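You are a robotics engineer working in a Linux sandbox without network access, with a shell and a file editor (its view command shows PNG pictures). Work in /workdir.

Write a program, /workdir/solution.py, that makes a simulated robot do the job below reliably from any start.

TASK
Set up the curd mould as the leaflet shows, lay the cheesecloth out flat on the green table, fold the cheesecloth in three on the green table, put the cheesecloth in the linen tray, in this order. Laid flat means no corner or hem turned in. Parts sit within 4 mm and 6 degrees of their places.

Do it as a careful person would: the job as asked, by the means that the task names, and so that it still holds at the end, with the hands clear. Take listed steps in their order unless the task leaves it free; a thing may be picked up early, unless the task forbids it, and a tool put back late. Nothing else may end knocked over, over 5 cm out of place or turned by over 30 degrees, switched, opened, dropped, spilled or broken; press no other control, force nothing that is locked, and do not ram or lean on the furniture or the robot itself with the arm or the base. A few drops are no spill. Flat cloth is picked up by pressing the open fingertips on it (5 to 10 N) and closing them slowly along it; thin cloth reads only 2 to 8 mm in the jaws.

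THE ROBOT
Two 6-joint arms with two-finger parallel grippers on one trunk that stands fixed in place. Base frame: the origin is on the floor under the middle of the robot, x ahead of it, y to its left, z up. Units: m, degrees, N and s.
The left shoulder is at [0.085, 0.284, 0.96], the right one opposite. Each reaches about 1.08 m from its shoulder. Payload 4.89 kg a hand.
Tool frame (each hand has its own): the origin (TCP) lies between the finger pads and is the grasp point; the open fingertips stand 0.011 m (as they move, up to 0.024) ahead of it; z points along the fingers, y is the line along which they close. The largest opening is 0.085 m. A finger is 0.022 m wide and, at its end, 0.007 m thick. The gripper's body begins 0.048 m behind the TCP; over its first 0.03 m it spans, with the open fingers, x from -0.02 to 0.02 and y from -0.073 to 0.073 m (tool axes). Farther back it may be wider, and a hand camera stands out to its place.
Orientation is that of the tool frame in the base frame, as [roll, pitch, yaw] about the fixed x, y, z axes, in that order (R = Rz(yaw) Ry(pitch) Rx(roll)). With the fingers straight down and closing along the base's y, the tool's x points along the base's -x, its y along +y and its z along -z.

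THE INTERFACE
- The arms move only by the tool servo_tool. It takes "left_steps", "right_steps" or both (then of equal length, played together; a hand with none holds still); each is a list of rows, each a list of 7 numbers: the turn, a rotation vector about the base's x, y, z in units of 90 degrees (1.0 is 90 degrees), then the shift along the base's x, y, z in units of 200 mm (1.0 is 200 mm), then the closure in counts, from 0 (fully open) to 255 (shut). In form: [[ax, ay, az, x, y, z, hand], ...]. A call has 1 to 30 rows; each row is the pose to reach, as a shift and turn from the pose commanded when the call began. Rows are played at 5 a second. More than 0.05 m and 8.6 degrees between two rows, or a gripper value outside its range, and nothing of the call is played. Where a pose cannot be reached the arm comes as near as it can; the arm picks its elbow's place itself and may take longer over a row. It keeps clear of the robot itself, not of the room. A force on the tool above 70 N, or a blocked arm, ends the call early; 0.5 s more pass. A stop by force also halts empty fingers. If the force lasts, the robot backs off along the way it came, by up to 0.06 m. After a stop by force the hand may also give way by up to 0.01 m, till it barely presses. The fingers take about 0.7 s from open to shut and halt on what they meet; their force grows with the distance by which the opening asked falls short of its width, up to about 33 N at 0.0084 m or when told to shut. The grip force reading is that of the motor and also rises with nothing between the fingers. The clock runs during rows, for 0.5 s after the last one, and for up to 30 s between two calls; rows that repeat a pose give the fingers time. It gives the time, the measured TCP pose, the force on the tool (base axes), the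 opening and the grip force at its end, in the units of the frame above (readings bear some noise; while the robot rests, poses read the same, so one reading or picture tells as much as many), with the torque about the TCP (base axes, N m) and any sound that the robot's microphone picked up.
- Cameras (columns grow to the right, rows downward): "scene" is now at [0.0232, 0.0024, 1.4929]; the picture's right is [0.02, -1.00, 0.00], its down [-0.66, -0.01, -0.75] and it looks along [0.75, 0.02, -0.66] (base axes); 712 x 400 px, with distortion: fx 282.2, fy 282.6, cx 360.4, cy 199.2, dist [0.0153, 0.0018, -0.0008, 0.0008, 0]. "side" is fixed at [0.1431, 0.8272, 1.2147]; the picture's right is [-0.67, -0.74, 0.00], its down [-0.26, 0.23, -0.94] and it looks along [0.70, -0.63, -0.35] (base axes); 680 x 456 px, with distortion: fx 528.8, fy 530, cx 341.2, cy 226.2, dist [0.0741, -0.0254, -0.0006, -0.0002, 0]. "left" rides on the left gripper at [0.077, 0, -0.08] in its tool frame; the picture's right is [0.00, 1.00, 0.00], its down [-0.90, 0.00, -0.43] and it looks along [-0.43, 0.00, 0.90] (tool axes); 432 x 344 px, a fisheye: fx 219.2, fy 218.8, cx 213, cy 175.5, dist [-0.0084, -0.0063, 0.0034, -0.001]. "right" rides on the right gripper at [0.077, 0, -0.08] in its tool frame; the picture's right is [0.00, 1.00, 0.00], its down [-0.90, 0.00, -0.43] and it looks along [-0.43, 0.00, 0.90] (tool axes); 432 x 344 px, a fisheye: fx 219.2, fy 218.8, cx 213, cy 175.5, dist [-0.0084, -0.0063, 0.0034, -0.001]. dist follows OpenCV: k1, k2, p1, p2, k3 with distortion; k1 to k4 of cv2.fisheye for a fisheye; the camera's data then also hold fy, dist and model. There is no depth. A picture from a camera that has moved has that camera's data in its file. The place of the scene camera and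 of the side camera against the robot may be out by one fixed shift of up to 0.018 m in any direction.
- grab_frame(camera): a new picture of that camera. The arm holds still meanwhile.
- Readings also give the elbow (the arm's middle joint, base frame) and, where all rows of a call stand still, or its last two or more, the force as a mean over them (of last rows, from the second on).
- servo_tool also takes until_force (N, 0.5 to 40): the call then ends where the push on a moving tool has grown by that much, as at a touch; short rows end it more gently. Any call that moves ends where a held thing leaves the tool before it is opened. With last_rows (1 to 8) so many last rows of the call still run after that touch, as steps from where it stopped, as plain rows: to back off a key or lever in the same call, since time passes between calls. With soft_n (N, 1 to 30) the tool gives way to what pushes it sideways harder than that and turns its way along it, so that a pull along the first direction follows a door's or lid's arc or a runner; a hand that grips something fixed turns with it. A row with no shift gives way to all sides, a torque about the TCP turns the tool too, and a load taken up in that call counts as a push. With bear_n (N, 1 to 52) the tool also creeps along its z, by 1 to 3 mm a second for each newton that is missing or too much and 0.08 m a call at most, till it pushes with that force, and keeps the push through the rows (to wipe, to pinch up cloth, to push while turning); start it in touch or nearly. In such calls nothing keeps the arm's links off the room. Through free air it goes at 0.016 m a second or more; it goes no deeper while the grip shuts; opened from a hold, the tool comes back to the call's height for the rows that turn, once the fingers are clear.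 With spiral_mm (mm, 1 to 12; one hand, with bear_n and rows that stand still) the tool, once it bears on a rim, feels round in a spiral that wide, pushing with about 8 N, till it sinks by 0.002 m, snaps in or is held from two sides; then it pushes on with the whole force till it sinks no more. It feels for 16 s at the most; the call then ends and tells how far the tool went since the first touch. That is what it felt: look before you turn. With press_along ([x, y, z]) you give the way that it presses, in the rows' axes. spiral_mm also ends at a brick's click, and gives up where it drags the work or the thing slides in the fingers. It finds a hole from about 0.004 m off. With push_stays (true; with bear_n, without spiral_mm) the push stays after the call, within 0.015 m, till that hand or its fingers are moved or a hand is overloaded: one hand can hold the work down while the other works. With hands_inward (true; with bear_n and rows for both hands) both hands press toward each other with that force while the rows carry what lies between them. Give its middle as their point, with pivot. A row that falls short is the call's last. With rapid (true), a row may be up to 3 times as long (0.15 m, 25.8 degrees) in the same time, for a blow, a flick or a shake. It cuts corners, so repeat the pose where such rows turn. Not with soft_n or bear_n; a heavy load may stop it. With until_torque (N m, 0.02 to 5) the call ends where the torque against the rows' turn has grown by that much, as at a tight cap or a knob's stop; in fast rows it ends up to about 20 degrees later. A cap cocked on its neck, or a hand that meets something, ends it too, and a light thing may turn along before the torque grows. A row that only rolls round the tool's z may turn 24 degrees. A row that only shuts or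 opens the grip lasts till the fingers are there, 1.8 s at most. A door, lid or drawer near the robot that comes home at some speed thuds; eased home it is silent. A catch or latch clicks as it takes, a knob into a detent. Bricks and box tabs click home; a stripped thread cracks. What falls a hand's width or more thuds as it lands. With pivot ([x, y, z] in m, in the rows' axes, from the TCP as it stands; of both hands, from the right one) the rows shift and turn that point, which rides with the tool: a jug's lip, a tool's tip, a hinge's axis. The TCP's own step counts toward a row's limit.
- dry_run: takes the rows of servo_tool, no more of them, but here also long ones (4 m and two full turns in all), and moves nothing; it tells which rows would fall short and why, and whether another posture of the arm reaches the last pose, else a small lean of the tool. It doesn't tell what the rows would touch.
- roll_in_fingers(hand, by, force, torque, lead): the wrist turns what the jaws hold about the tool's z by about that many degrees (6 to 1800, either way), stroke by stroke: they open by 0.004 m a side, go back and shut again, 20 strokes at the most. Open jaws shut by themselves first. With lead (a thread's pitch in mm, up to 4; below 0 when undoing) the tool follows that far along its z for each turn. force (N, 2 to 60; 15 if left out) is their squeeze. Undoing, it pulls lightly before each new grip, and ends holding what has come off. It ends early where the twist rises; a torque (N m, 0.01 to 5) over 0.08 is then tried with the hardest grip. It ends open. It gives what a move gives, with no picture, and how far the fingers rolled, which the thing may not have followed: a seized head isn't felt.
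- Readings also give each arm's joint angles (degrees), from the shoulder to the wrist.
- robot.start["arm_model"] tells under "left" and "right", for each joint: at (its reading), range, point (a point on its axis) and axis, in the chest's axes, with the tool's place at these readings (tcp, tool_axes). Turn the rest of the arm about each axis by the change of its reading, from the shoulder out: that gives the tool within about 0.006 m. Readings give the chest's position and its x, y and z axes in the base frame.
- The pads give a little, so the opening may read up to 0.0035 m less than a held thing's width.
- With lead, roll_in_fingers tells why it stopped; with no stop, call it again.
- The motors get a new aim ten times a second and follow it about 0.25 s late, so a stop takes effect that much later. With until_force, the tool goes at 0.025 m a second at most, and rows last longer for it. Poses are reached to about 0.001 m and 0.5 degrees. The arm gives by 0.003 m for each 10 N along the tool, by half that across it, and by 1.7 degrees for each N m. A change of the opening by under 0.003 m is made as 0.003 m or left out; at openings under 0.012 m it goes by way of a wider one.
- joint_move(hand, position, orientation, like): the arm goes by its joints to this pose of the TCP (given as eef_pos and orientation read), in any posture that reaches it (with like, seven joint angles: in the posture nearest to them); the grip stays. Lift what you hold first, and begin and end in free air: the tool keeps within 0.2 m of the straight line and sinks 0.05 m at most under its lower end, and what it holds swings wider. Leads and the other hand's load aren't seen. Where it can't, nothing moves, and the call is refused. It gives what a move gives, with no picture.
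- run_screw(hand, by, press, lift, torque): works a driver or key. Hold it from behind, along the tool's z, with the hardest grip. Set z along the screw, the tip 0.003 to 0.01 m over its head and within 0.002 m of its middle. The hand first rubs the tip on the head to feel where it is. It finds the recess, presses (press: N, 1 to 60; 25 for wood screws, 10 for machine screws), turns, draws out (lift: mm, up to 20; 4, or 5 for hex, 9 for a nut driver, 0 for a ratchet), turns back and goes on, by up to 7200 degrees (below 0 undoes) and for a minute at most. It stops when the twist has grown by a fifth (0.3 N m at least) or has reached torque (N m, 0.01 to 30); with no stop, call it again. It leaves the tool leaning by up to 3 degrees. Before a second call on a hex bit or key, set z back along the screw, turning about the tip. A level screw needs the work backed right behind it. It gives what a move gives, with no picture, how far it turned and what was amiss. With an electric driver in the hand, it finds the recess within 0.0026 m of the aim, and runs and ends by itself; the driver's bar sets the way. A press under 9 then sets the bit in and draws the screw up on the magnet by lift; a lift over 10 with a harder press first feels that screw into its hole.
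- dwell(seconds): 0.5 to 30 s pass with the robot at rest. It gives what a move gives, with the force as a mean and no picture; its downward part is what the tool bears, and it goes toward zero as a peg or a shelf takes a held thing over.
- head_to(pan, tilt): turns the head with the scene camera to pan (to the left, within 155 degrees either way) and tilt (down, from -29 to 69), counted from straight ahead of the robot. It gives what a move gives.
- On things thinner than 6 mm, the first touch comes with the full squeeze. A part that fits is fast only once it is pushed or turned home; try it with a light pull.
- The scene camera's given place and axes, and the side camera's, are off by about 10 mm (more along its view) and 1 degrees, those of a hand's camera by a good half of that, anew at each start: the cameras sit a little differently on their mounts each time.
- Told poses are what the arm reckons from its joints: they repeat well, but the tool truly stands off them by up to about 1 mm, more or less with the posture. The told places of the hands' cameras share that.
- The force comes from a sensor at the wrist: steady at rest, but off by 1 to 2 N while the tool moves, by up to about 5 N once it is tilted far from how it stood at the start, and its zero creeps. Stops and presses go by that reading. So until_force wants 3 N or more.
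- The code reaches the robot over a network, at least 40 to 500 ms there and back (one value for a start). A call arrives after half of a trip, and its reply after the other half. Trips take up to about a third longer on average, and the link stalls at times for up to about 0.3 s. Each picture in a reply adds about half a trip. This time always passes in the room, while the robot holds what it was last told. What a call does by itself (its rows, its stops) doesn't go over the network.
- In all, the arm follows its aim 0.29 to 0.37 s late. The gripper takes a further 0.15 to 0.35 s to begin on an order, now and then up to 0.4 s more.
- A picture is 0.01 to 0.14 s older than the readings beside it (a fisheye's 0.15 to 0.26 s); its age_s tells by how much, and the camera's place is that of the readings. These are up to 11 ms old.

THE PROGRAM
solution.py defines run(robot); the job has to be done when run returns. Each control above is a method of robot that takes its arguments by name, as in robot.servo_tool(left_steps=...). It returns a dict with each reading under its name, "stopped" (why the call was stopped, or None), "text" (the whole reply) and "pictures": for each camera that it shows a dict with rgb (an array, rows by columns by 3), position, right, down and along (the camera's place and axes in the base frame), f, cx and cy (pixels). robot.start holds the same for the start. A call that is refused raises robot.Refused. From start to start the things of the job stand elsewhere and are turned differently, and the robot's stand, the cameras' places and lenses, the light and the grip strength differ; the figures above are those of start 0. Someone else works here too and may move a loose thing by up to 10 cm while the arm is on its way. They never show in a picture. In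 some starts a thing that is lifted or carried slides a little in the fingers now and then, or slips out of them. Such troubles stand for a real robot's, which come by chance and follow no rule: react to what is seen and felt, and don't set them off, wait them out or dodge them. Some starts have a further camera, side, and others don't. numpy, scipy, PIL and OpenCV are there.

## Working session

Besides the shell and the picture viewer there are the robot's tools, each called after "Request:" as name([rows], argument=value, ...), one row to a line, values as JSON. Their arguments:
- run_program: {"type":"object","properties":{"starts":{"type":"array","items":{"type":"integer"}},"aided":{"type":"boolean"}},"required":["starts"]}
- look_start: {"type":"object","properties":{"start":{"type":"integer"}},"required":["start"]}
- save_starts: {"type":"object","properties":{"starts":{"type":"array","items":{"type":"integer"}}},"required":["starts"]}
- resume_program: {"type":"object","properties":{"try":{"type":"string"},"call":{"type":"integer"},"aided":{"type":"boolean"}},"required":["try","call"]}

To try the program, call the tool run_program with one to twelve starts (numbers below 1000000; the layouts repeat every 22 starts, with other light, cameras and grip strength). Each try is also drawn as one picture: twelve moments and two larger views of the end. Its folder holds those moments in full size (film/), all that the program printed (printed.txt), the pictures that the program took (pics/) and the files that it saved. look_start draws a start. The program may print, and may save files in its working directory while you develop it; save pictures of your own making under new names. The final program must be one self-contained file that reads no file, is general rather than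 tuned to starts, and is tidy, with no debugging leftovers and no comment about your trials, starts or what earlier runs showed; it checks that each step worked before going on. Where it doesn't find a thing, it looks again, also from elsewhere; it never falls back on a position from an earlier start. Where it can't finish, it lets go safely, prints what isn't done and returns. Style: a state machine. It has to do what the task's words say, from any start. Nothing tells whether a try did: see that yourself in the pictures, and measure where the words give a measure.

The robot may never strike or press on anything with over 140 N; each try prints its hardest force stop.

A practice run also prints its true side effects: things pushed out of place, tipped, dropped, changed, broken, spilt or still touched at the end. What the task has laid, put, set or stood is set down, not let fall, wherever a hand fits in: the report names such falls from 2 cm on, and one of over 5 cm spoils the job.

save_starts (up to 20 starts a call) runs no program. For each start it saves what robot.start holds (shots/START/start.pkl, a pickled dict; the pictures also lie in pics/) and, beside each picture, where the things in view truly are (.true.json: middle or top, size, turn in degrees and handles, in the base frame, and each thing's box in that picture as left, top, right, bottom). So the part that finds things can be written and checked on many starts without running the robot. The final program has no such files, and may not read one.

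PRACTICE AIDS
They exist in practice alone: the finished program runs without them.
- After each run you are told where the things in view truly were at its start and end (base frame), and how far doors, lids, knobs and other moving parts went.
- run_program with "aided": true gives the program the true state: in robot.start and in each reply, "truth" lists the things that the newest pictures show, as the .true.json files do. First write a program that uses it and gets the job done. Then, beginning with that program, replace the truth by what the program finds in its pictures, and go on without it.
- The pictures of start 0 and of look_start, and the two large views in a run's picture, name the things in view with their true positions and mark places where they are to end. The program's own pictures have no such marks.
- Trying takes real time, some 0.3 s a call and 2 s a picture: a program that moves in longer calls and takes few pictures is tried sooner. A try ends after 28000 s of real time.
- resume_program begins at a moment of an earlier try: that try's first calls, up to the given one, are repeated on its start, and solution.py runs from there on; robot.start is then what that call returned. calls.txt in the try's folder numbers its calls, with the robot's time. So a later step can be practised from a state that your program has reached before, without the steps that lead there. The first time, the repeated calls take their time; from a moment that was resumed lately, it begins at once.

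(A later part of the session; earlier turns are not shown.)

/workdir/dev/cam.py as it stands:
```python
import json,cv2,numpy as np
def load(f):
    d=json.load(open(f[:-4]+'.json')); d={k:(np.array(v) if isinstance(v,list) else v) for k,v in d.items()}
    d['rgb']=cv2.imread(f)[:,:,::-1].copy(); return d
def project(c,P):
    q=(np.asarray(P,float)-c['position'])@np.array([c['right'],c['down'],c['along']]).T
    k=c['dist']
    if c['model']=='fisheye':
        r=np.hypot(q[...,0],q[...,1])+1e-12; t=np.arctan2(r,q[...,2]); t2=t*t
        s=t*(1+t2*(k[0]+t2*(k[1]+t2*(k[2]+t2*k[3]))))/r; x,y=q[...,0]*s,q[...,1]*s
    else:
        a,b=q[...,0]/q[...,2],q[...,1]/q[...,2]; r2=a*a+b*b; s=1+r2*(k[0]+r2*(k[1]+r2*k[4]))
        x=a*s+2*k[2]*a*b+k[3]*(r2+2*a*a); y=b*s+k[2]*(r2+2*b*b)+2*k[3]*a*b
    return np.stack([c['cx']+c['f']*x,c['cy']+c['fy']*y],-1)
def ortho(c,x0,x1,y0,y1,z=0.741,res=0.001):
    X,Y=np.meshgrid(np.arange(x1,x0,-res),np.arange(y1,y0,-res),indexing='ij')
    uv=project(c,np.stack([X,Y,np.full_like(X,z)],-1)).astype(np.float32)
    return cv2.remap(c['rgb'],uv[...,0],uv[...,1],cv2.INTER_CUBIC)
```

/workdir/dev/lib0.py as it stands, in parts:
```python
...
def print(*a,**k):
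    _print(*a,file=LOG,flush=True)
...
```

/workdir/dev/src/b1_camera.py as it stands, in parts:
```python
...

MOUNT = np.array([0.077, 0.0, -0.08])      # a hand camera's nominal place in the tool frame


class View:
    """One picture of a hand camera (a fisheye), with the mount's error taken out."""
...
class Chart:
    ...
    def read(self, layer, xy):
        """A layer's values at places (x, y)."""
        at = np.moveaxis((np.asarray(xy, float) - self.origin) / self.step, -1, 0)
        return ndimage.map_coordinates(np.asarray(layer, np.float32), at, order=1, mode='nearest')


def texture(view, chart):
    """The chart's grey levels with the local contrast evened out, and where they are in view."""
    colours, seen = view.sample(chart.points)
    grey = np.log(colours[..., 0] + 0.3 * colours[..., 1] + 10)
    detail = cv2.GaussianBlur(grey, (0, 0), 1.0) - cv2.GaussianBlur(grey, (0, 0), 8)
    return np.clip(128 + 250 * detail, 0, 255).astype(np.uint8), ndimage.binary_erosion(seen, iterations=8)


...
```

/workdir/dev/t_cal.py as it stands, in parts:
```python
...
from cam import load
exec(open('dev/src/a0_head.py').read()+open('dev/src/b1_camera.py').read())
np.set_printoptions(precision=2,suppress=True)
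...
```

View /workdir/v/a.png

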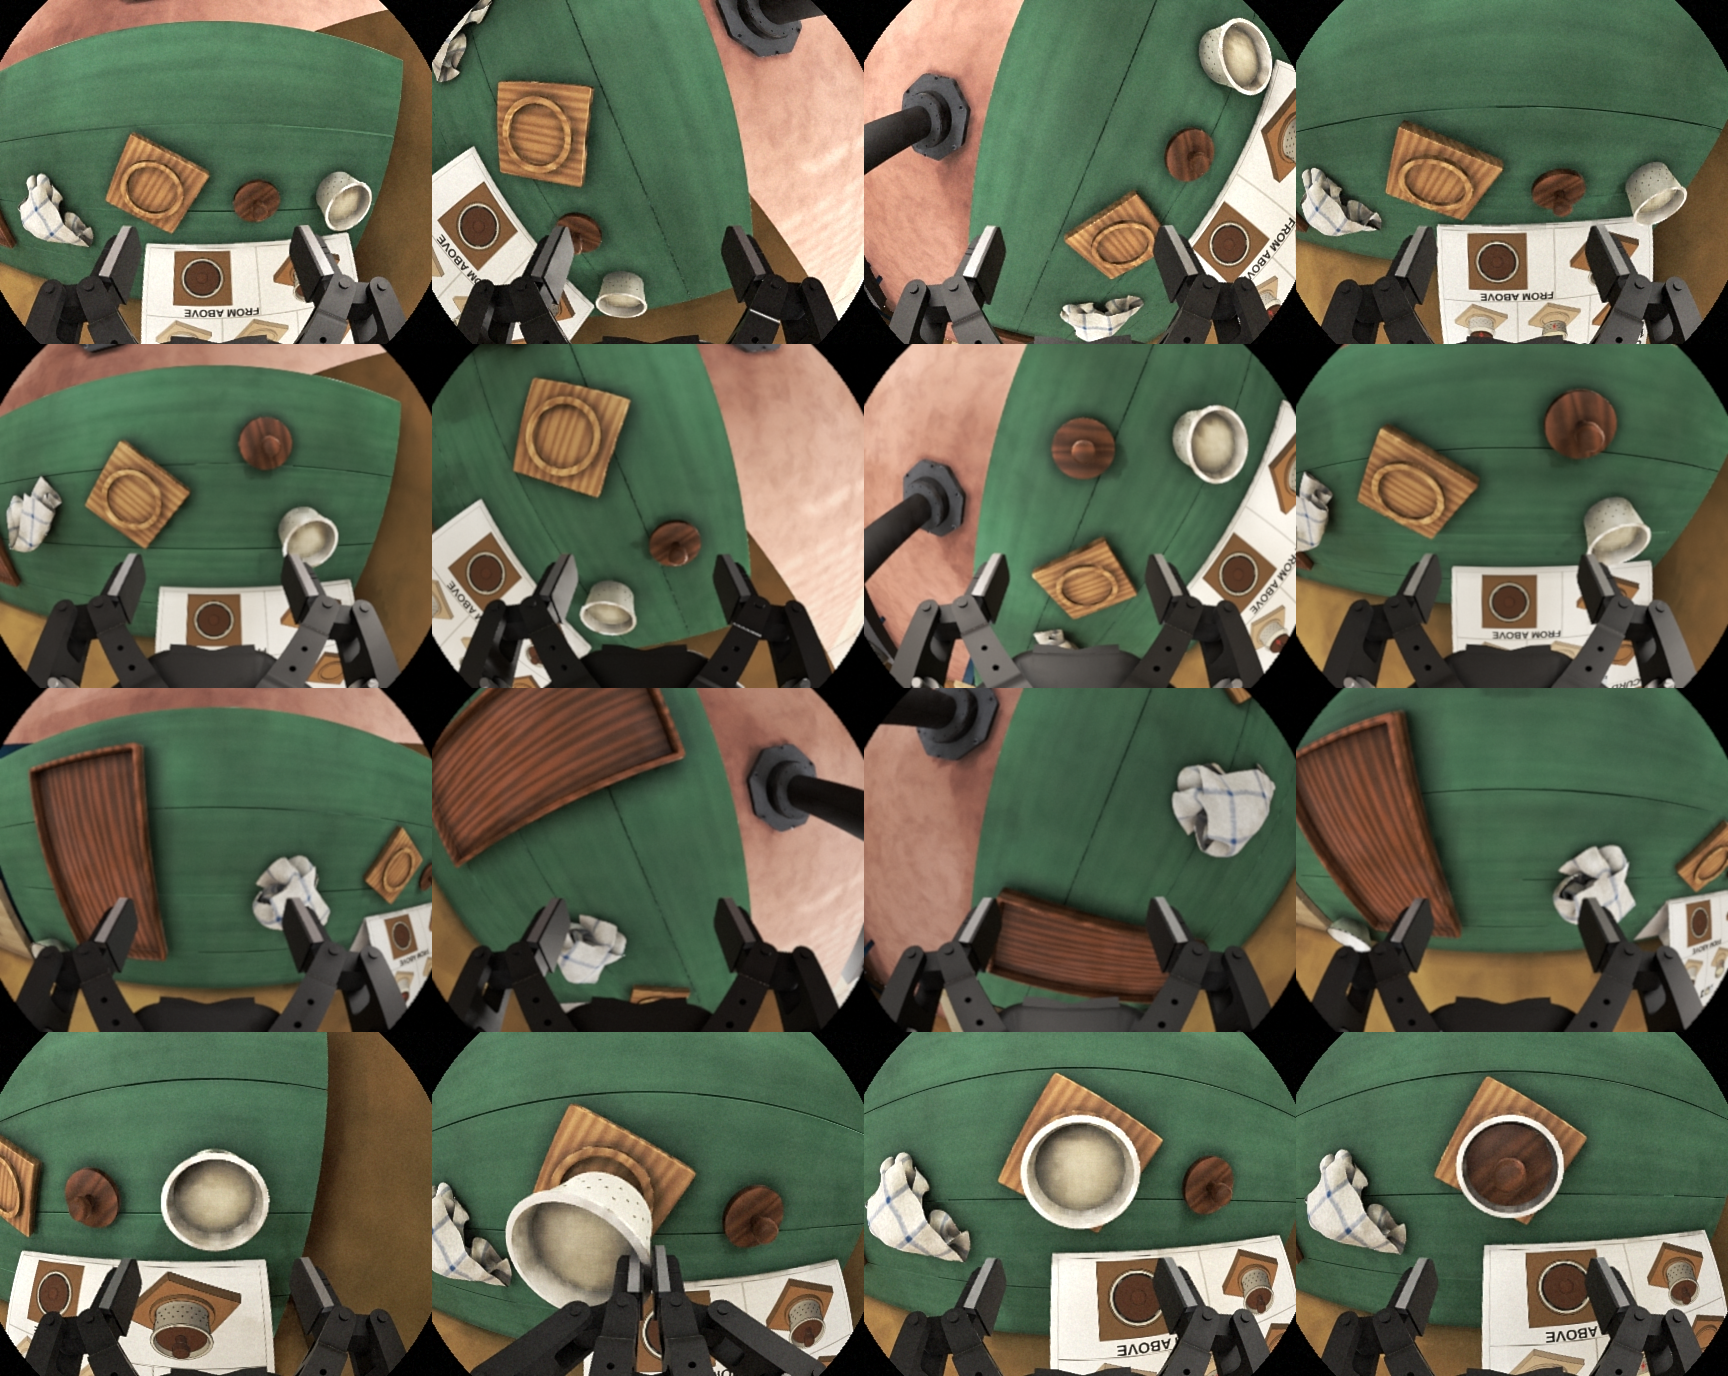

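```bash
cd /workdir; python - <<'E'
s=open('dev/src/b1_camera.py').read()
s=s[:s.index('def texture(')].rstrip()+'\n'
s=s.replace('''MOUNT = np.array([0.077, 0.0, -0.08])      # a hand camera's nominal place in the tool frame


''','')
open('dev/src/b1_camera.py','w').write('\n'+s.lstrip('\n'))
E
python - <<'E'
import pickle,json
d=pickle.load(open('/workdir/shots/3/start.pkl','rb'))
m=d['arm_model']['left']
print(type(m), m.keys() if isinstance(m,dict) else '')
print(json.dumps(m)[:1500])
print([k for k in d])
print({k:v for k,v in d['pictures']['left'].items() if k!='rgb'})
E
python - <<'E'
import cv2,glob,numpy as np
fs=[f for f in sorted(glob.glob('/workdir/runs/008_start3/pics/*.png'))]
a=cv2.imread('/workdir/runs/008_start3/pics/027_side.png'); b=cv2.imread('/workdir/runs/008_start3/pics/002_scene.png')
S=[f for f in fs if 'side' in f]
c=cv2.imread(S[-1])
cv2.imwrite('/workdir/v/a.png',np.vstack([np.hstack([cv2.resize(a[150:400,150:450],None,fx=2.6,fy=2.6,interpolation=cv2.INTER_CUBIC),cv2.resize(c[150:400,150:450],None,fx=2.6,fy=2.6,interpolation=cv2.INTER_CUBIC)]),cv2.resize(b[95:225,180:440],None,fx=6,fy=6,interpolation=cv2.INTER_CUBIC)]))
E
```

```text
<class 'dict'> dict_keys(['at', 'range', 'point', 'axis', 'slides', 'tcp', 'tool_axes'])
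{"at": [-1.17, 16.35, 0.0, 92.38, 108.69, 89.92, -1.16], "range": [[-170.0, 170.0], [-95.0, 112.0], [0.0, 0.0], [2.0, 164.0], [-66.0, 273.0], [-170.0, 170.0], [-175.0, 175.0]], "point": [[0.06, 0.42, 0.0], [0.0628, 0.282, 0.0], [0.0628, 0.282, 0.0], [0.1798, 0.4154, 0.4078], [0.5509, 0.423, 0.2819], [0.5535, 0.2961, 0.2819], [0.6534, 0.298, 0.1818]], "axis": [[0.0, 0.0, -1.0], [-0.0205, 0.9998, 0.0], [0.0, 0.0, 0.0], [-0.0205, 0.9998, 0.0], [0.0205, -0.9998, 0.0], [0.9998, 0.0205, -0.0008], [0.0008, 0.0013, 1.0]], "slides": [false, false, false, false, false, false, false], "tcp": [0.6533, 0.2978, 0.0398], "tool_axes": [[-1.0, -0.0003, 0.0008], [-0.0003, 1.0, -0.0013], [-0.0008, -0.0013, -1.0]]}
['stopped', 'text', 'time_s', 'left_eef_pos', 'left_orientation', 'left_wrist_force', 'left_moment', 'left_width', 'left_grip_force', 'left_joint angles', 'left_elbow', 'right_eef_pos', 'right_orientation', 'right_wrist_force', 'right_moment', 'right_width', 'right_grip_force', 'right_joint angles', 'right_elbow', 'chest position', 'chest axes', 'head pan, tilt', 'pictures', 'arm_model']
{'position': array([0.577 , 0.2984, 1.0804]), 'right': array([ 3.e-04,  1.e+00, -4.e-04]), 'down': array([ 9.027e-01, -2.000e-04,  4.302e-01]), 'along': array([ 4.302e-01, -5.000e-04, -9.027e-01]), 'f': 219.2, 'cx': 213.0, 'cy': 175.5, 'fy': 218.8, 'dist': array([-0.0084, -0.0063,  0.0034, -0.001 ]), 'model': 'fisheye', 'age_s': 0.227}
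```

View /workdir/v/a.png

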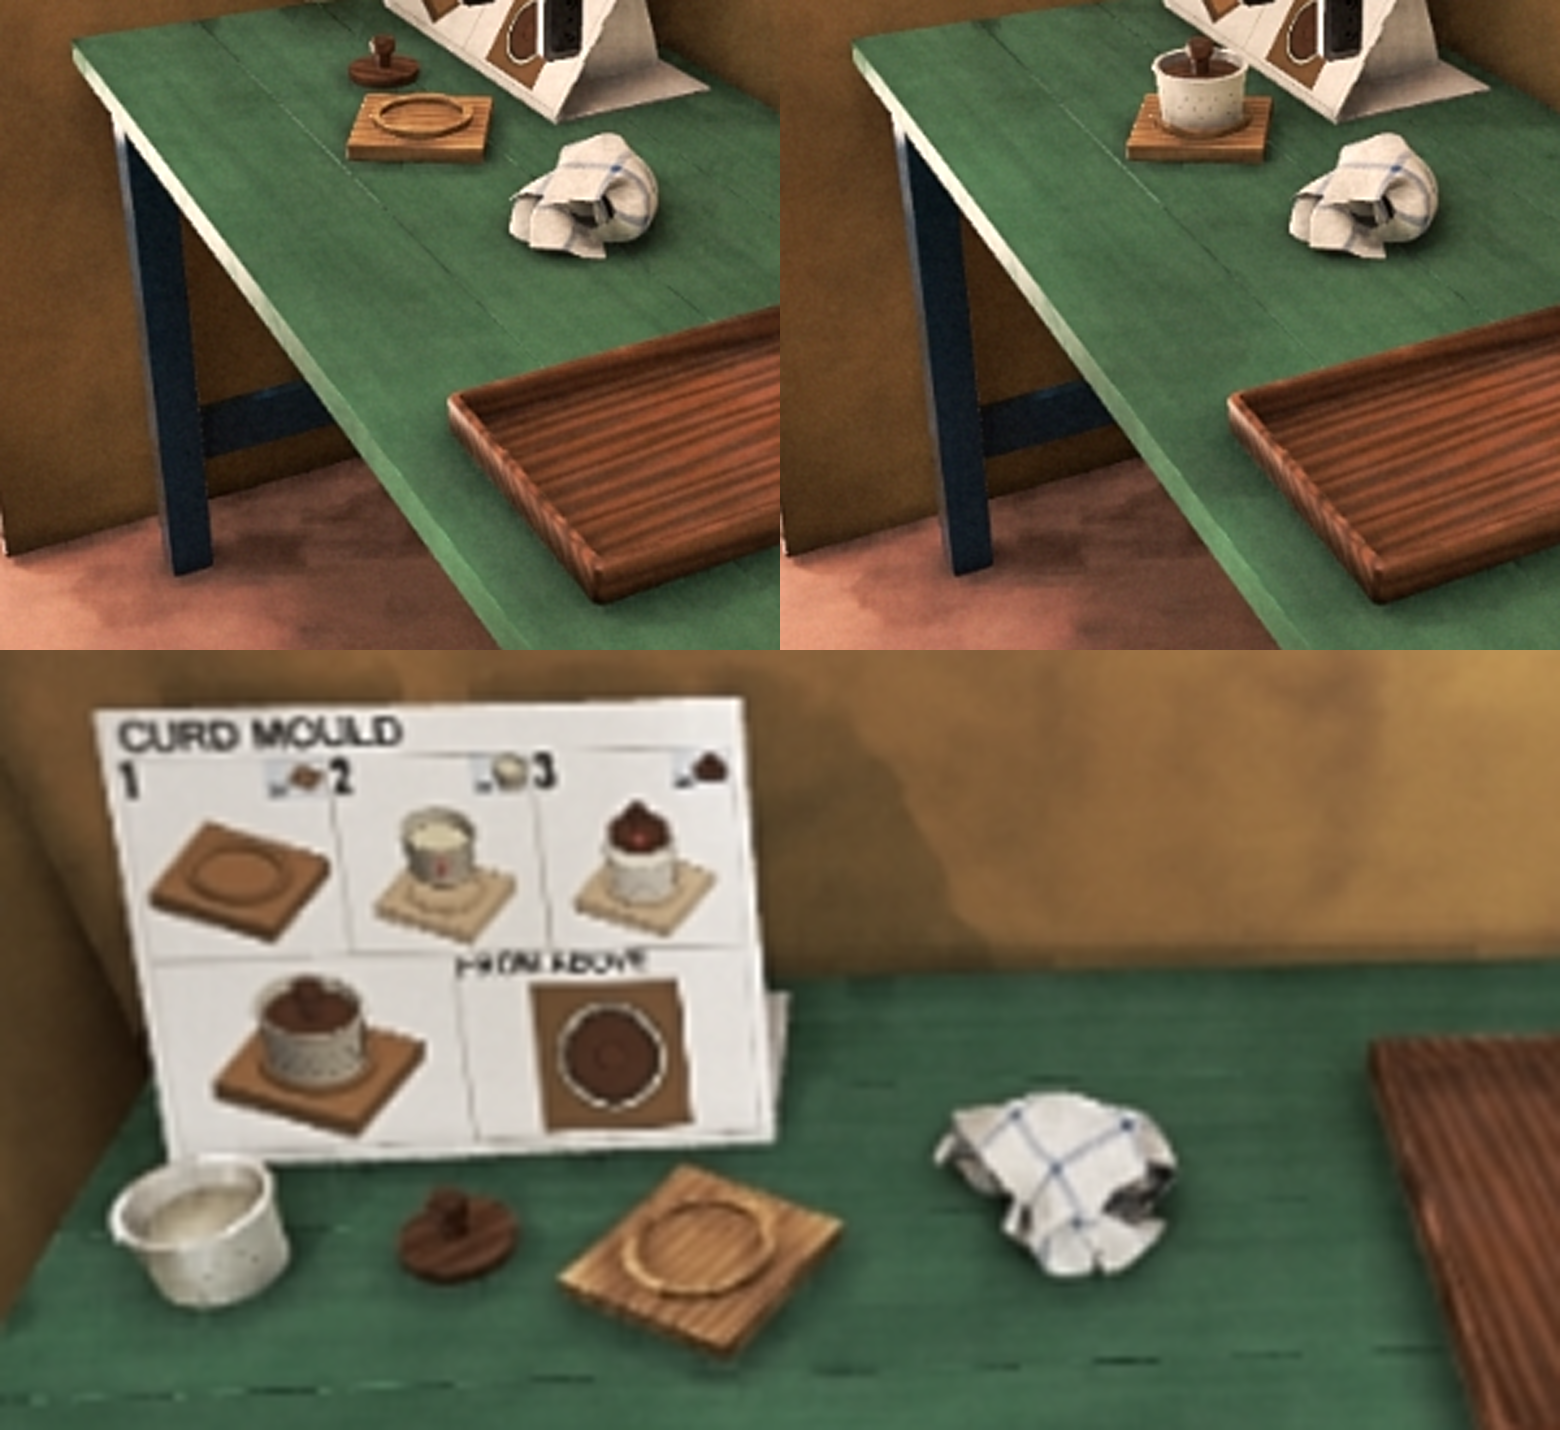

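```bash
cd /workdir; cat > dev/src/b1_camera.py <<'E'

# ---------------------------------------------------------------- pictures

class View:
    """One picture of a hand camera (a fisheye), with the mount's error taken out."""

    def __init__(self, picture, mount_error=np.zeros(6)):
        self.picture = picture
        self.rgb = np.asarray(picture['rgb'])
        self.focal = np.array([picture['f'], picture['fy']])
        self.middle = np.array([picture['cx'], picture['cy']])
        self.dist = np.array(picture['dist'], float)
        told = Rot.from_matrix(np.array([picture[k] for k in ('right', 'down', 'along')]).T)
        self.place = np.array(picture['position']) + told.apply(mount_error[3:])
        self.axes = (told * Rot.from_rotvec(mount_error[:3])).as_matrix()

    def project(self, points):
        """Base-frame points to pixels."""
        q = (np.asarray(points, float) - self.place) @ self.axes
        r = np.hypot(q[..., 0], q[..., 1]) + 1e-12
        angle = np.arctan2(r, q[..., 2])
        bent = angle * np.polyval([*self.dist[::-1], 1.0], np.minimum(angle, 1.3) ** 2)
        return self.middle + self.focal * q[..., :2] * (bent / r)[..., None]

    def on_level(self, points, z):
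        """Where the rays through these points meet the level z."""
        rays = np.asarray(points, float) - self.place
        return self.place + rays * ((z - self.place[2]) / rays[..., 2])[..., None]

    def clear(self, pixels):
        """Which pixels show the room, and not the rim of the lens or the hand's own open fingers."""
        u, v = np.moveaxis((pixels - self.middle) / self.focal, -1, 0)
        rows, columns = self.rgb.shape[:2]
        inside = (pixels > 2).all(-1) & (pixels < [columns - 3, rows - 3]).all(-1) & (np.hypot(u, v) < 0.98)
        return inside & ((v < 0.15) | ((np.abs(u) < 0.26) & (v < 0.48)))

    def colours(self, pixels):
        """The colours at pixels (an array of rows by columns by 2)."""
        return np.maximum(cv2.remap(self.rgb.astype(np.float32), pixels.astype(np.float32), None, cv2.INTER_CUBIC), 1.0)

    def sample(self, points):
        """The colours at base-frame points (an array of rows by columns by 3), and which are in view."""
        pixels = self.project(points)
        return self.colours(pixels), self.clear(pixels)

    @functools.cached_property
    def green(self):
        """The table's colour in this picture, scaled to a green of 1."""
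        rgb = self.rgb[::3, ::3].reshape(-1, 3).astype(float)
        rgb = rgb[(rgb[:, 1] > 45) & (rgb[:, 0] < 0.83 * rgb[:, 1]) & (rgb[:, 2] < 0.88 * rgb[:, 1])]
        return np.median(rgb / rgb[:, 1:2], axis=0) if len(rgb) > 200 else np.array([0.67, 1.0, 0.73])

    def not_table(self, colours):
        """Red beyond the table's share of it, over green: 0 on the table in sun or shade, 0.3 on white, more on wood."""
        return (colours[..., 0] - self.green[0] * colours[..., 1]) / (colours[..., 1] + 8)


class Chart:
    """A level grid seen from above: rows run along x, columns along y."""

    def __init__(self, x0, x1, y0, y1, z, step):
        self.origin, self.z, self.step = np.array([x0, y0]), z, step
        x, y = np.meshgrid(np.arange(x0, x1, step), np.arange(y0, y1, step), indexing='ij')
        self.points = np.dstack([x, y, np.full_like(x, z)])
        self.xy = self.points[..., :2]

    def place(self, pixels):
        """(column, row) to (x, y)."""
        return self.origin + np.asarray(pixels, float)[..., ::-1] * self.step

    def read(self, layer, xy):
        """A layer's values at places (x, y)."""
        at = np.moveaxis((np.asarray(xy, float) - self.origin) / self.step, -1, 0)
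        return ndimage.map_coordinates(np.asarray(layer, np.float32), at, order=1, mode='nearest')
E
cat > dev/src/a0_head.py <<'E'
import functools
import itertools

import cv2
import numpy as np
from scipy import ndimage
from scipy.optimize import least_squares
from scipy.spatial.transform import Rotation as Rot


def unit(vector):
    vector = np.asarray(vector, float)
    return vector / (np.linalg.norm(vector, axis=-1, keepdims=True) + 1e-12)


def size(vector):
    return np.linalg.norm(vector, axis=-1)


def heading(degrees):
    """The level unit vector at this angle from x."""
    return np.stack([np.cos(np.radians(degrees)), np.sin(np.radians(degrees))], -1)


def bearing(vector):
    return np.degrees(np.arctan2(vector[1], vector[0]))


def left_of(vector):
    return np.stack([-vector[..., 1], vector[..., 0]], -1)


def wrap(degrees, period=360):
    return (degrees + period / 2) % period - period / 2

E
cat > dev/src/b2_things.py <<'E'

# ---------------------------------------------------------------- rigid things

def circle(radius, z):
    return np.c_[radius * heading(np.arange(0, 360, 10)), np.full(36, z)]


def block(length, width, height):
    return np.array([[x * length / 2, y * width / 2, z] for x in (-1, 1) for y in (-1, 1) for z in (0, height)])


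SHAPES = {                               # convex bodies, standing on z = 0
    'board': block(0.132, 0.132, 0.018),
    'mould': np.r_[circle(0.041, 0.0), circle(0.047, 0.054), circle(0.047, 0.058)],
    'follower': np.r_[circle(0.0385, 0.0), circle(0.0385, 0.012)],
    'tray': block(0.40, 0.21, 0.03),
}


class Thing:
    """A rigid thing: its kind, the middle of its foot, its turn, and the share of its outline that was seen."""

    def __init__(self, kind, foot, yaw=0.0, seen=0.0):
        self.kind, self.foot, self.yaw, self.seen = kind, np.array(foot, float), yaw, seen

    @property
    def xy(self):
        return self.foot[:2]

    def moved(self, change):
        return Thing(self.kind, self.foot + [change[0], change[1], 0], self.yaw + 500 * change[2], self.seen)

    def placed(self, local):
        return self.foot + Rot.from_euler('z', self.yaw, degrees=True).apply(local)

    def outline(self, view):
        """Points of its outline in a view (in its own axes), and the outward normals in the picture."""
        shape = SHAPES[self.kind]
        flat = view.on_level(self.placed(shape), self.foot[2])[:, :2]
        hull = shape[cv2.convexHull((flat * 1000).astype(np.float32), returnPoints=False)[:, 0]]
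        points, along = [], []
        for a, b in zip(hull, np.roll(hull, -1, axis=0)):
            count = max(1, int(size(b - a) / 0.007))
            points += [a + (b - a) * (i + 0.5) / count for i in range(count)]
            along += [unit(b - a) * 0.001] * count
        points = np.array(points)
        pixels = view.project(self.placed(points))
        normals = left_of(unit(view.project(self.placed(points + along)) - pixels))
        outward = np.sign(np.sum(normals * (pixels - pixels.mean(axis=0))))
        return points, normals * outward

    def edges(self, view, reach):
        """The picture's edges within so many pixels of its outline: own points, pixels, normals, share found."""
        points, normals = self.outline(view)
        pixels = view.project(self.placed(points))
        steps = np.arange(-reach - 3, reach + 3.1, 0.5)
        across = pixels[:, None] + normals[:, None] * steps[:, None]
        colours = ndimage.gaussian_filter1d(view.colours(across), 1.5, axis=1)
        if self.kind == 'mould':
            signal = colours[..., 2]
            fits = (signal[:, :-12] > 1.5 * signal[:, 12:]) & (view.not_table(colours[:, :-12]) > 0.15)
        else:
            signal = colours[..., 0] - view.green[0] * colours[..., 1]
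            hue = view.not_table(colours)
            fits = (hue[:, :-12] > 0.45) & (hue[:, 12:] < 0.2)
        fall = -np.gradient(signal, axis=1)
        best = 6 + np.argmax(fall[:, 6:-6] * fits, axis=1)
        rows = np.arange(len(points))
        near = best[:, None] + np.arange(-3, 4)
        weights = np.maximum(fall[rows[:, None], near], 0) ** 2 + 1e-9
        offsets = (steps[near] * weights).sum(axis=1) / weights.sum(axis=1)
        in_view = view.clear(across).all(axis=1)
        found = fits[rows, best - 6] & in_view
        return (points[found], (pixels + normals * offsets[:, None])[found], normals[found],
                np.sum(found & (np.abs(offsets) < 1.5)) / len(points))


def fit_things(things, pictures, mount_error, calibrate=False, reaches=(10, 6, 3, 3)):
    """Move the things till their outlines match the pictures; with calibrate, the camera's mount too."""
    for reach in reaches:
        views = [View(picture, mount_error) for picture in pictures]
        edges = [[thing.edges(view, reach) for view in views] for thing in things]

        def misses(guess):
            error = guess[-6:] if calibrate else mount_error
            moved_views = [View(picture, error) for picture in pictures] if calibrate else views
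            out = [error[:3] / 0.012, error[3:] / 0.005]
            for thing, change, found in zip(things, guess[:4 * len(things)].reshape(-1, 4), edges):
                out.append(change / [0.05, 0.05, 0.05, 0.0003])
                for view, (points, pixels, normals, _) in zip(moved_views, found):
                    if len(points):
                        off = view.project(thing.moved(change).placed(points)) - pixels
                        out.append((off * normals).sum(axis=1) + 1000 * change[3])
            return np.concatenate(out)

        guess = np.r_[np.zeros(4 * len(things)), mount_error if calibrate else []]
        guess = least_squares(misses, guess, loss='cauchy', f_scale=reach / 4, x_scale=0.003, max_nfev=25).x
        things = [thing.moved(guess[4 * i:4 * i + 3]) for i, thing in enumerate(things)]
        if calibrate:
            mount_error = guess[-6:]
    for thing in things:
        thing.seen = max(thing.edges(View(picture, mount_error), 3)[3] for picture in pictures)
    return things, mount_error
E
cat > dev/load.py <<'E'
import glob,sys,json,pickle,time,os
sys.path.insert(0,'/workdir/dev')
from cam import load
for _f in sorted(glob.glob('/workdir/dev/src/*.py')): exec(compile(open(_f).read(),_f,'exec'))
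np.set_printoptions(precision=2,suppress=True,linewidth=170)
NAMES={'board':'draining board','mould':'white curd mould','follower':'wooden follower','tray':'cheese tray'}
def true_things(s):
    T={}
    for f in glob.glob(f'/workdir/shots/{s%22}/pics/*.true.json'):
        for t in json.load(open(f))['things']: T[t['name']]=t
    out={}
    for k,n in NAMES.items():
        if n in T:
            t=T[n]; c=t.get('centre') or t['top']
            out[k]=Thing(k,[c[0],c[1],0.74],t['yaw']+(90 if k=='tray' else 0))
    return out
E
cat > dev/t_cal.py <<'E'
exec(open('/workdir/dev/load.py').read())
tiles=[]
for s in (0,2,3,8,9,12):
    fs=[f for f in sorted(glob.glob(f'runs/008_start{s}/pics/*.png')) if '/000_' not in f][1:9]
    T=true_things(s)
    for h,ff,ks in (('left',fs[0::2],['board','mould','follower']),('right',fs[1::2],['tray'])):
        P=[load(f) for f in ff]; t=time.time()
        th,e=fit_things([T[k] for k in ks],P,np.zeros(6),True)
        print(s,h,np.degrees(e[:3]),e[3:]*1000,[(x.kind,(x.xy-T[x.kind].xy)*1000,round(x.yaw-T[x.kind].yaw,1),round(x.seen,2)) for x in th].__repr__().replace('array','').replace('np.float64',''),'%.1fs'%(time.time()-t))
        if s in(3,8):
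          row=[]
          for p in P:
            v=View(p,e); im=cv2.resize(p['rgb'][:,:,::-1],None,fx=2,fy=2,interpolation=cv2.INTER_CUBIC)
            for x in th:
                for q in v.project(x.placed(x.outline(v)[0])): cv2.circle(im,tuple(np.round(q*2+.5).astype(int)),1,(0,0,255),-1)
                for q in x.edges(v,3)[1]: cv2.circle(im,tuple(np.round(q*2+.5).astype(int)),1,(255,255,0),-1)
            row.append(im[:600])
          tiles.append(row)
cv2.imwrite('v/a.png',np.vstack([np.hstack(tiles[0][2:]),np.hstack(tiles[2][:2]),np.hstack(tiles[1][:2])]))
E
python dev/t_cal.py
```

```text
0 left [-0.37 -0.22  0.36] [ 2.81 -7.64  1.13] [('board', ([-1.7 , -0.36]), (-0.0), (0.97)), ('mould', ([ 1.54, -0.28]), (-1.7), (0.69)), ('follower', ([-0.62,  0.7 ]), (-7.1), (1.0))] 2.0s
0 right [-0.51 -0.21  0.39] [ 3.36 -1.13 -1.86] [('tray', ([-2.41, -0.75]), (-0.1), (0.66))] 0.5s
2 left [ 0.09 -0.13  0.13] [ -0.24   0.79 -15.65] [('board', ([ 1.03, -0.39]), (-0.2), (0.89)), ('mould', ([0.75, 1.3 ]), (-9.5), (0.77)), ('follower', ([-0.08, -0.04]), (-10.5), (1.0))] 1.7s
2 right [-0.1  -0.19 -0.19] [ 6.98 -3.01  2.14] [('tray', ([-0.43, -0.26]), (0.1), (0.61))] 0.4s
3 left [-0.55 -0.6   0.85] [ 2.74 -7.52  1.49] [('board', ([-1.73, -1.26]), (-0.6), (0.84)), ('mould', ([ 3.89, -1.29]), (30.1), (0.6)), ('follower', ([ 2.46, -0.76]), (-26.6), (0.74))] 1.5s
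3 right [-0.28 -0.23  0.18] [ 4.3  1.8 -4.1] [('tray', ([-0.63,  0.9 ]), (-0.1), (0.65))] 0.4s
8 left [-1.15 -0.2  -0.12] [  0.73  -1.54 -14.75] [('board', ([-0.79, -1.16]), (0.4), (1.0)), ('mould', ([0.52, 3.66]), (-4.8), (1.0)), ('follower', ([-2.09,  1.65]), (-0.0), (1.0))] 1.6s
8 right [ 0.53 -0.07 -0.08] [-1.17  1.57 -2.76] [('tray', ([-2.44,  0.54]), (0.1), (0.63))] 0.5s
9 left [-0.04 -0.43 -0.85] [-2.92  1.7   1.01] [('board', ([-0.02, -1.61]), (0.5), (1.0)), ('mould', ([1.36, 2.6 ]), (-3.6), (0.73)), ('follower', ([-2.02,  0.31]), (2.7), (1.0))] 1.7s
9 right [-0.04 -0.18 -0.66] [ 6.3  -1.63  4.42] [('tray', ([-1.34, -0.93]), (0.4), (0.6))] 0.4s
12 left [-0.33  0.07 -0.56] [-7.38  3.09  3.46] [('board', ([-0.43,  0.13]), (0.2), (0.84)), ('mould', ([-0.2 ,  1.83]), (-5.2), (1.0)), ('follower', ([0.92, 2.36]), (22.6), (1.0))] 2.7s
12 right [-0.49  0.16  0.38] [ 2.87  7.45 -3.97] [('tray', ([-1.09,  1.53]), (0.1), (0.66))] 0.4s
```

View /workdir/v/a.png

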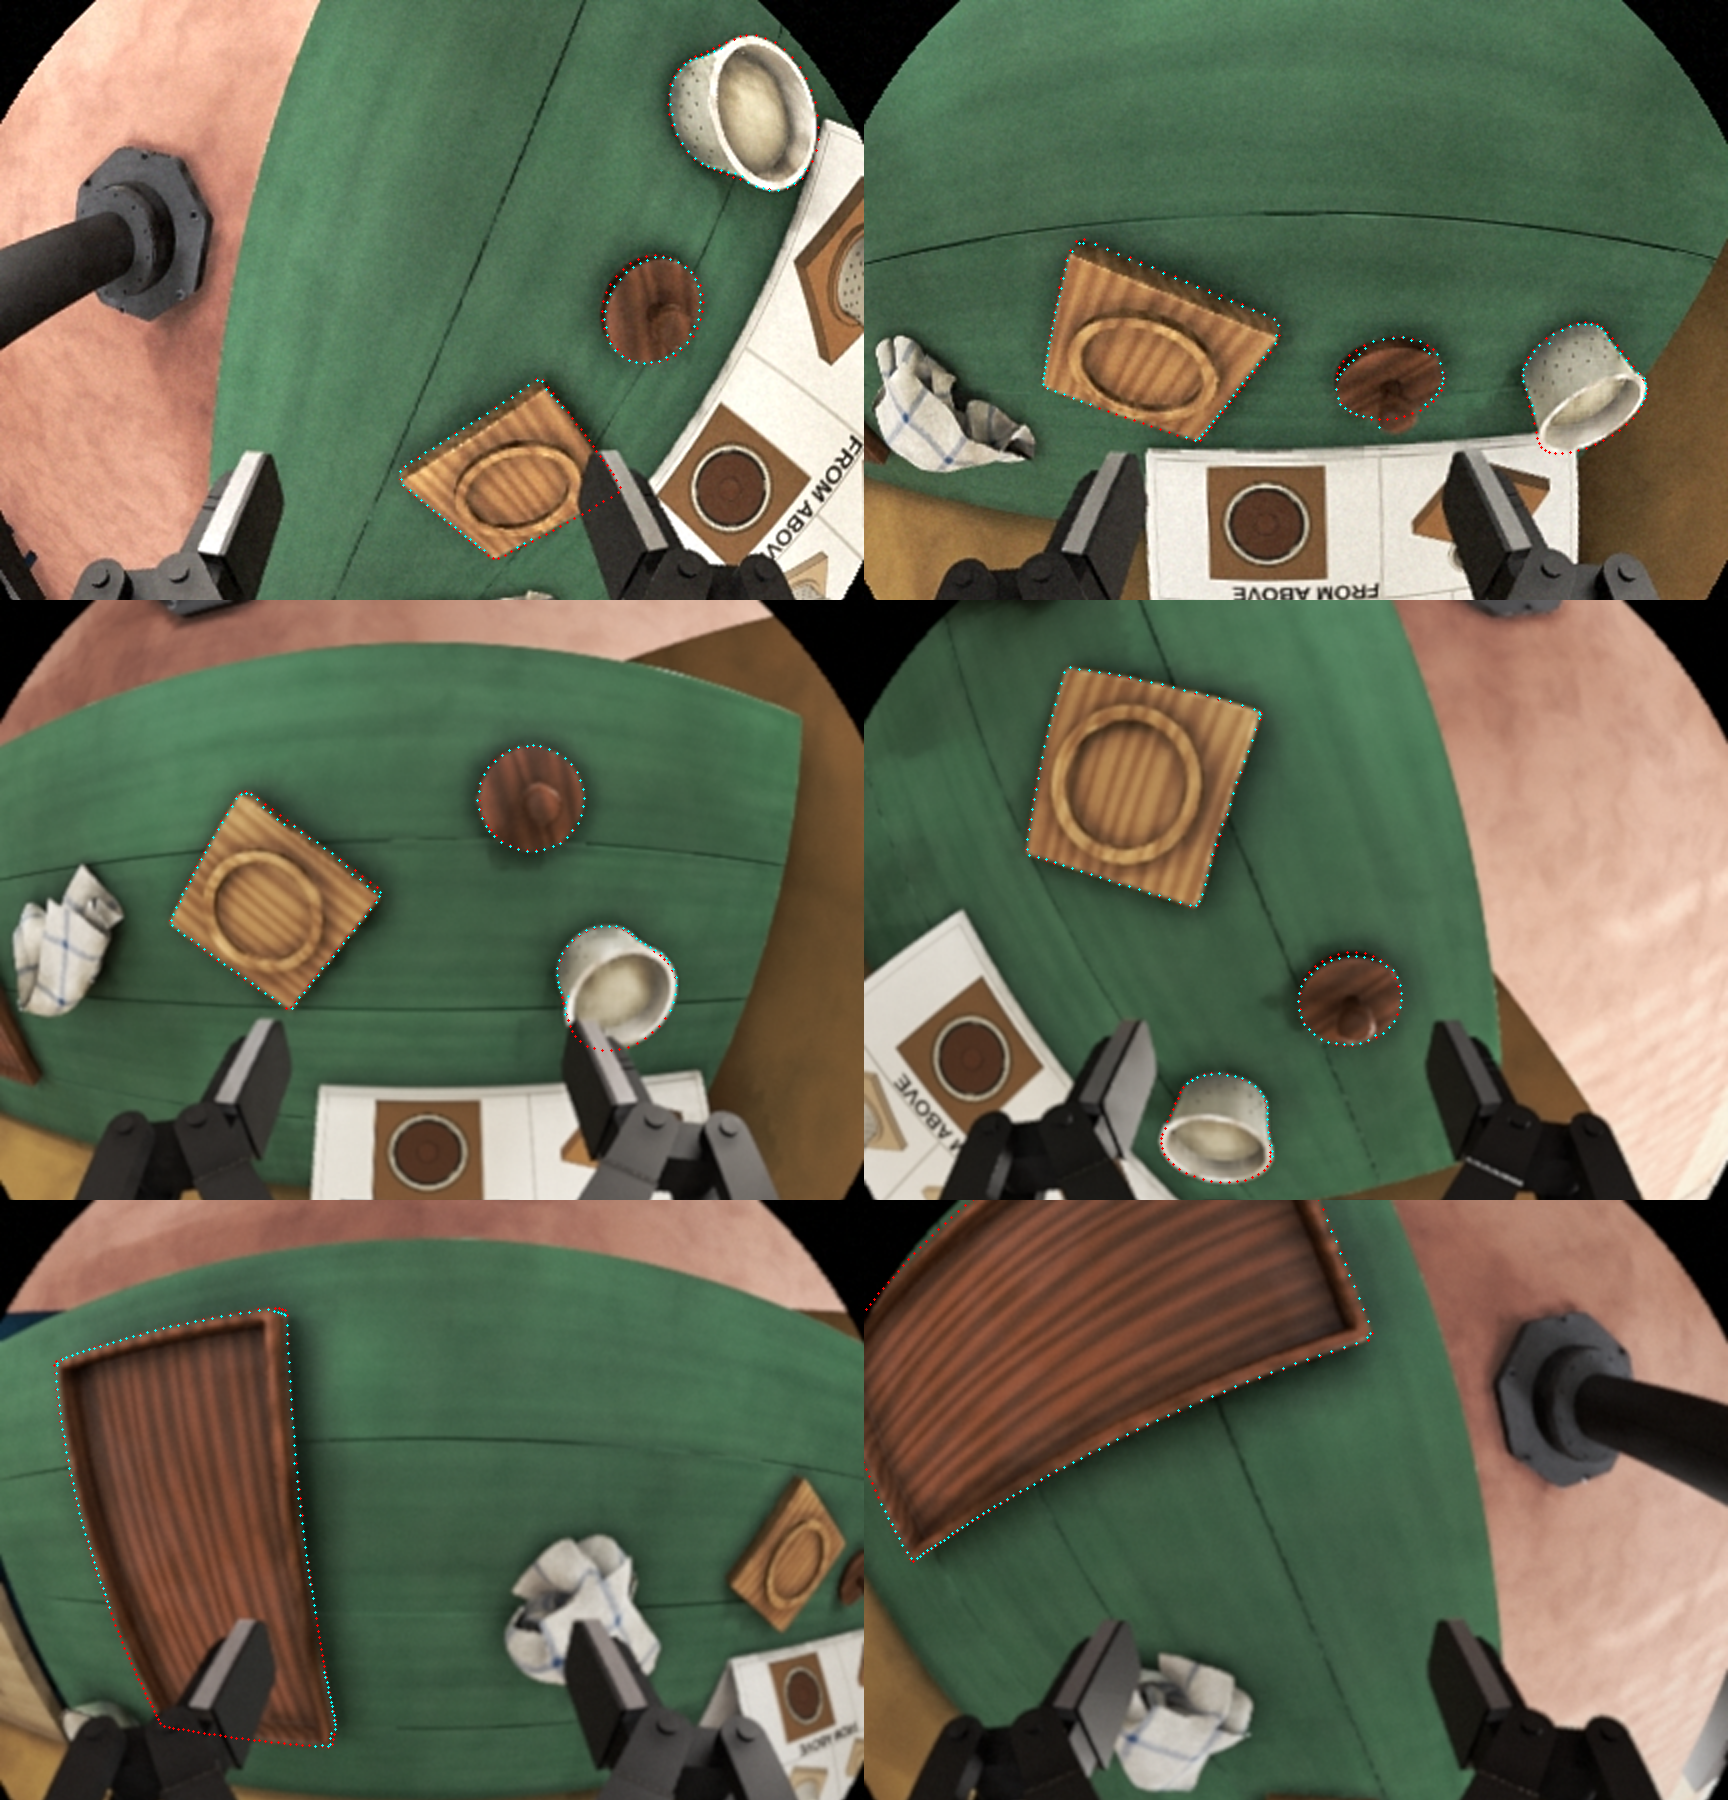

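```bash
cd /workdir; cat > dev/t_dims.py <<'E'
exec(open('/workdir/dev/load.py').read())
def blk(l,w,z0,z1): return np.array([[x*l/2,y*w/2,z] for x in(-1,1) for y in(-1,1) for z in(z0,z1)])
def shapes(p):
    return {'board':blk(p[0],p[0],p[1],p[2]),'mould':np.r_[circle(p[3],p[4]),circle(p[5],p[6]),circle(p[5],p[7])],'follower':np.r_[circle(p[8],p[9]),circle(p[8],p[10])],'tray':blk(p[11],p[12],p[13],p[14])}
p=np.array([.132,0.002,.018, .041,0.001,.047,.054,.058, .0385,0.002,.012, .40,.21,0.002,.03]); p0=p.copy()
D=[]
for s in (0,2,3,8,9,12):
    fs=[f for f in sorted(glob.glob(f'runs/008_start{s}/pics/*.png')) if '/000_' not in f][1:10]
    T=true_things(s)
    for h,ff,ks in (('left',fs[0::2],['board','mould','follower']),('right',fs[1::2],['tray','board'])):
        P=[load(f) for f in ff]; th,e=fit_things([T[k] for k in ks],P,np.zeros(6),True)
        D.append([P,[T[k] for k in ks],e,th])
def sd(v,t,S,px):
    flat=v.on_level(t.placed(S),0.74)[:,:2]
    hull=S[cv2.convexHull((flat*1000).astype(np.float32),returnPoints=False)[:,0]]
    a=t.placed(hull)-v.place; n=unit(np.cross(a,np.roll(a,-1,0))); n*=-np.sign(n@a.mean(0))[:,None]
    return (px@n.T).max(1)*219
def rays(v,px):
    q=(px-v.middle)/v.focal; b=size(q); a=b
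    for _ in range(6): a=b/np.polyval([*v.dist[::-1],1.0],a*a)
    return np.c_[q*(np.sin(a)/b)[:,None],np.cos(a)]
for it in range(3):
    SHAPES.update(shapes(p)); O=[]
    for P,T,e,th in D:
        O.append([[rays(View(q,e),t.edges(View(q,e),3)[1]) for t in (th if it==0 else T)] for q in P])
    def res(i,S,e):
        P,T=D[i][:2]; out=[e[:3]/0.012,e[3:]/0.006]
        for q,o in zip(P,O[i]):
            v=View(q,e)
            for t,r in zip(T,o):
                if len(r): out.append(sd(v,t,S[t.kind],r@v.axes.T))
        return np.concatenate(out)
    for k in range(4):
        S=shapes(p); R=[res(i,S,D[i][2]) for i in range(len(D))]; N=sum(map(len,R)); J=np.zeros((N+15,15+6*len(D))); r=np.r_[np.concatenate(R),(p-p0)/0.003]
        for j in range(15):
            d=np.zeros(15); d[j]=1e-4; S2=shapes(p+d); J[:N,j]=(np.concatenate([res(i,S2,D[i][2]) for i in range(len(D))])-r[:N])/1e-4; J[N+j,j]=1/0.003
        o=0
        for i in range(len(D)):
            for j in range(6):
                d=np.zeros(6); d[j]=1e-4; J[o:o+len(R[i]),15+6*i+j]=(res(i,S,D[i][2]+d)-R[i])/1e-4
            o+=len(R[i])
        w=1/np.sqrt(1+(r/0.8)**2); x=np.linalg.lstsq(J*w[:,None],-r*w,rcond=None)[0]
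        p=p+x[:15]
        for i in range(len(D)): D[i][2]=D[i][2]+x[15+6*i:21+6*i]
    print(p*1000,np.median(np.abs(r)))
for d,r in zip(D,R): print(np.degrees(d[2][:3]),d[2][3:]*1000,len(r),np.median(np.abs(r)).round(2))
E
time python dev/t_dims.py
```

```text
[130.84   2.79  18.03  39.6    2.39  47.23  58.76  59.12  38.88  10.12  12.7  399.96 211.18   3.8   27.95] 0.2889524050563216
[130.8    2.83  18.19  39.45   2.31  47.27  59.31  59.26  38.96  11.15  12.72 399.98 211.23   3.8   27.64] 0.3255745485480681
[130.79   2.84  18.2   39.53   2.44  47.26  59.57  59.28  38.96  11.21  12.71 399.97 211.17   3.77  27.69] 0.3330483498760987
[-0.09  0.2   0.22] [ 0.82 -4.68  1.11] 633 0.37
[-0.42  0.04  0.45] [ 2.22  0.77 -0.68] 411 0.13
[ 0.23 -0.08  0.27] [ -0.35   2.13 -16.34] 703 0.2
[ 0.11 -0.06  0.08] [ 5.6  -1.02  3.53] 367 0.2
[-0.25  0.34  0.18] [-2.13 -4.72  0.24] 611 0.46
[-0.17 -0.06  0.28] [ 2.12  2.74 -3.75] 424 0.15
[-0.7  -0.11  0.11] [ -0.55   2.37 -12.66] 727 0.38
[0.33 0.3  0.24] [-4.62  2.23 -1.93] 438 0.36
[ 0.4  -0.58 -0.36] [-1.84  4.68  2.76] 632 0.36
[ 0.12 -0.21 -0.26] [6.04 0.75 7.27] 342 0.17
[-0.25  0.41 -0.69] [-9.87  4.69  2.71] 661 0.42
[-0.57  0.32  0.63] [-0.09  7.8  -3.5 ] 385 0.28
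real	0m34.281s
user	0m35.306s
sys	0m0.212s
```

```bash
cd /workdir; python - <<'E'
s=open('dev/src/b2_things.py').read()
a=s.index('def block('); b=s.index('class Thing')
s=s[:a]+'''def block(length, width, low, high):
    return np.array([[x * length / 2, y * width / 2, z] for x in (-1, 1) for y in (-1, 1) for z in (low, high)])


SHAPES = {                               # convex bodies as they show in a picture, standing on z = 0
    'board': block(0.131, 0.131, 0.003, 0.018),
    'mould': np.r_[circle(0.0395, 0.002), circle(0.0472, 0.059)],
    'follower': np.r_[circle(0.039, 0.011), circle(0.039, 0.013)],
    'tray': block(0.40, 0.211, 0.004, 0.028),
}


'''+s[b:]
s=s.replace("out = [error[:3] / 0.012, error[3:] / 0.005]","out = [error / [0.009, 0.009, 0.009, 0.005, 0.005, 0.009]]")
open('dev/src/b2_things.py','w').write(s)
E
python - <<'E'
exec(open('/workdir/dev/load.py').read())
import cam
rows=[]
for s in (0,2,3,8,9,12):
    fs=[f for f in sorted(glob.glob(f'runs/008_start{s}/pics/*.png')) if '/000_' not in f]
    c=load(fs[0]); ty=true_things(s)['tray'].xy[1]+0.35
    im=cam.ortho(c,0.2,1.5,ty-0.2,ty+1.3,z=0.0,res=0.003)
    for y in np.arange(0.6,1.3,0.1):
        cv2.line(im,(int((1.3-y)/0.003),0),(int((1.3-y)/0.003),433),(0,255,255),1); cv2.putText(im,'%.1f'%y,(int((1.3-y)/0.003),20),0,0.4,(255,255,255))
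    cv2.putText(im,'%d ty %.2f'%(s,ty),(300,400),0,0.6,(255,255,255))
    rows.append(im[:433,:499,::-1])
cv2.imwrite('v/a.png',np.vstack([np.hstack(rows[:3]),np.hstack(rows[3:])]))
for s in range(20):
    T=true_things(s); ty=T['tray'].xy[1]+0.35 if 'tray' in T else np.nan
    print(s,round(ty,3),*[(k,np.round((T[k].xy-[0,ty])*1000).astype(int).tolist()) for k in T],T['tray'].yaw if 'tray' in T else '')
E
```

```text
0 0.05 ('board', [731, 193]) ('mould', [887, 404]) ('follower', [749, 394]) ('tray', [825, -350]) 0.0
1 -0.1 ('board', [782, 237]) ('mould', [850, 515]) ('follower', [670, 498]) ('tray', [825, -350]) 0.0
2 -0.05 ('board', [836, 254]) ('mould', [814, 533]) ('follower', [728, 409]) ('tray', [825, -350]) 0.0
3 -0.05 ('board', [822, 234]) ('mould', [838, 551]) ('follower', [851, 401]) ('tray', [825, -350]) 0.0
4 0.05 ('board', [828, 273]) ('mould', [892, 454]) ('follower', [745, 488]) ('tray', [825, -350]) 0.0
5 0.0 ('board', [855, 275]) ('mould', [823, 419]) ('follower', [686, 178]) ('tray', [825, -350]) 0.0
6 0.0 ('board', [820, 232]) ('mould', [868, 405]) ('follower', [722, 391]) ('tray', [825, -350]) 0.0
7 0.0 ('board', [801, 200]) ('mould', [894, 427]) ('follower', [703, 457]) ('tray', [825, -350]) 0.0
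8 0.2 ('board', [773, 202]) ('mould', [832, 480]) ('follower', [691, 404]) ('tray', [825, -350]) 0.0
9 -0.1 ('board', [734, 257]) ('mould', [868, 450]) ('follower', [680, 441]) ('tray', [825, -350]) 0.0
10 0.0 ('board', [760, 181]) ('mould', [833, 452]) ('follower', [691, 371]) ('tray', [825, -350]) 0.0
11 0.05 ('board', [745, 258]) ('mould', [862, 465]) ('follower', [689, 439]) ('tray', [825, -350]) 0.0
12 -0.1 ('board', [868, 291]) ('mould', [681, 329]) ('follower', [771, 468]) ('tray', [825, -350]) 0.0
13 -0.1 ('board', [794, 233]) ('mould', [809, 464]) ('follower', [688, 455]) ('tray', [825, -350]) 0.0
14 0.0 ('board', [721, 244]) ('mould', [881, 366]) ('follower', [658, 414]) ('tray', [825, -350]) 0.0
15 -0.05 ('board', [806, 229]) ('mould', [856, 481]) ('follower', [707, 435]) ('tray', [825, -350]) 0.0
16 0.1 ('board', [841, 238]) ('mould', [839, 462]) ('follower', [673, 276]) ('tray', [825, -350]) 0.0
17 -0.1 ('board', [798, 234]) ('mould', [865, 433]) ('follower', [740, 516]) ('tray', [825, -350]) 0.0
18 -0.05 ('board', [783, 182]) ('mould', [869, 388]) ('follower', [742, 367]) ('tray', [825, -350]) 0.0
19 -0.1 ('board', [834, 263]) ('mould', [824, 539]) ('follower', [683, 445]) ('tray', [825, -350]) 0.0
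```

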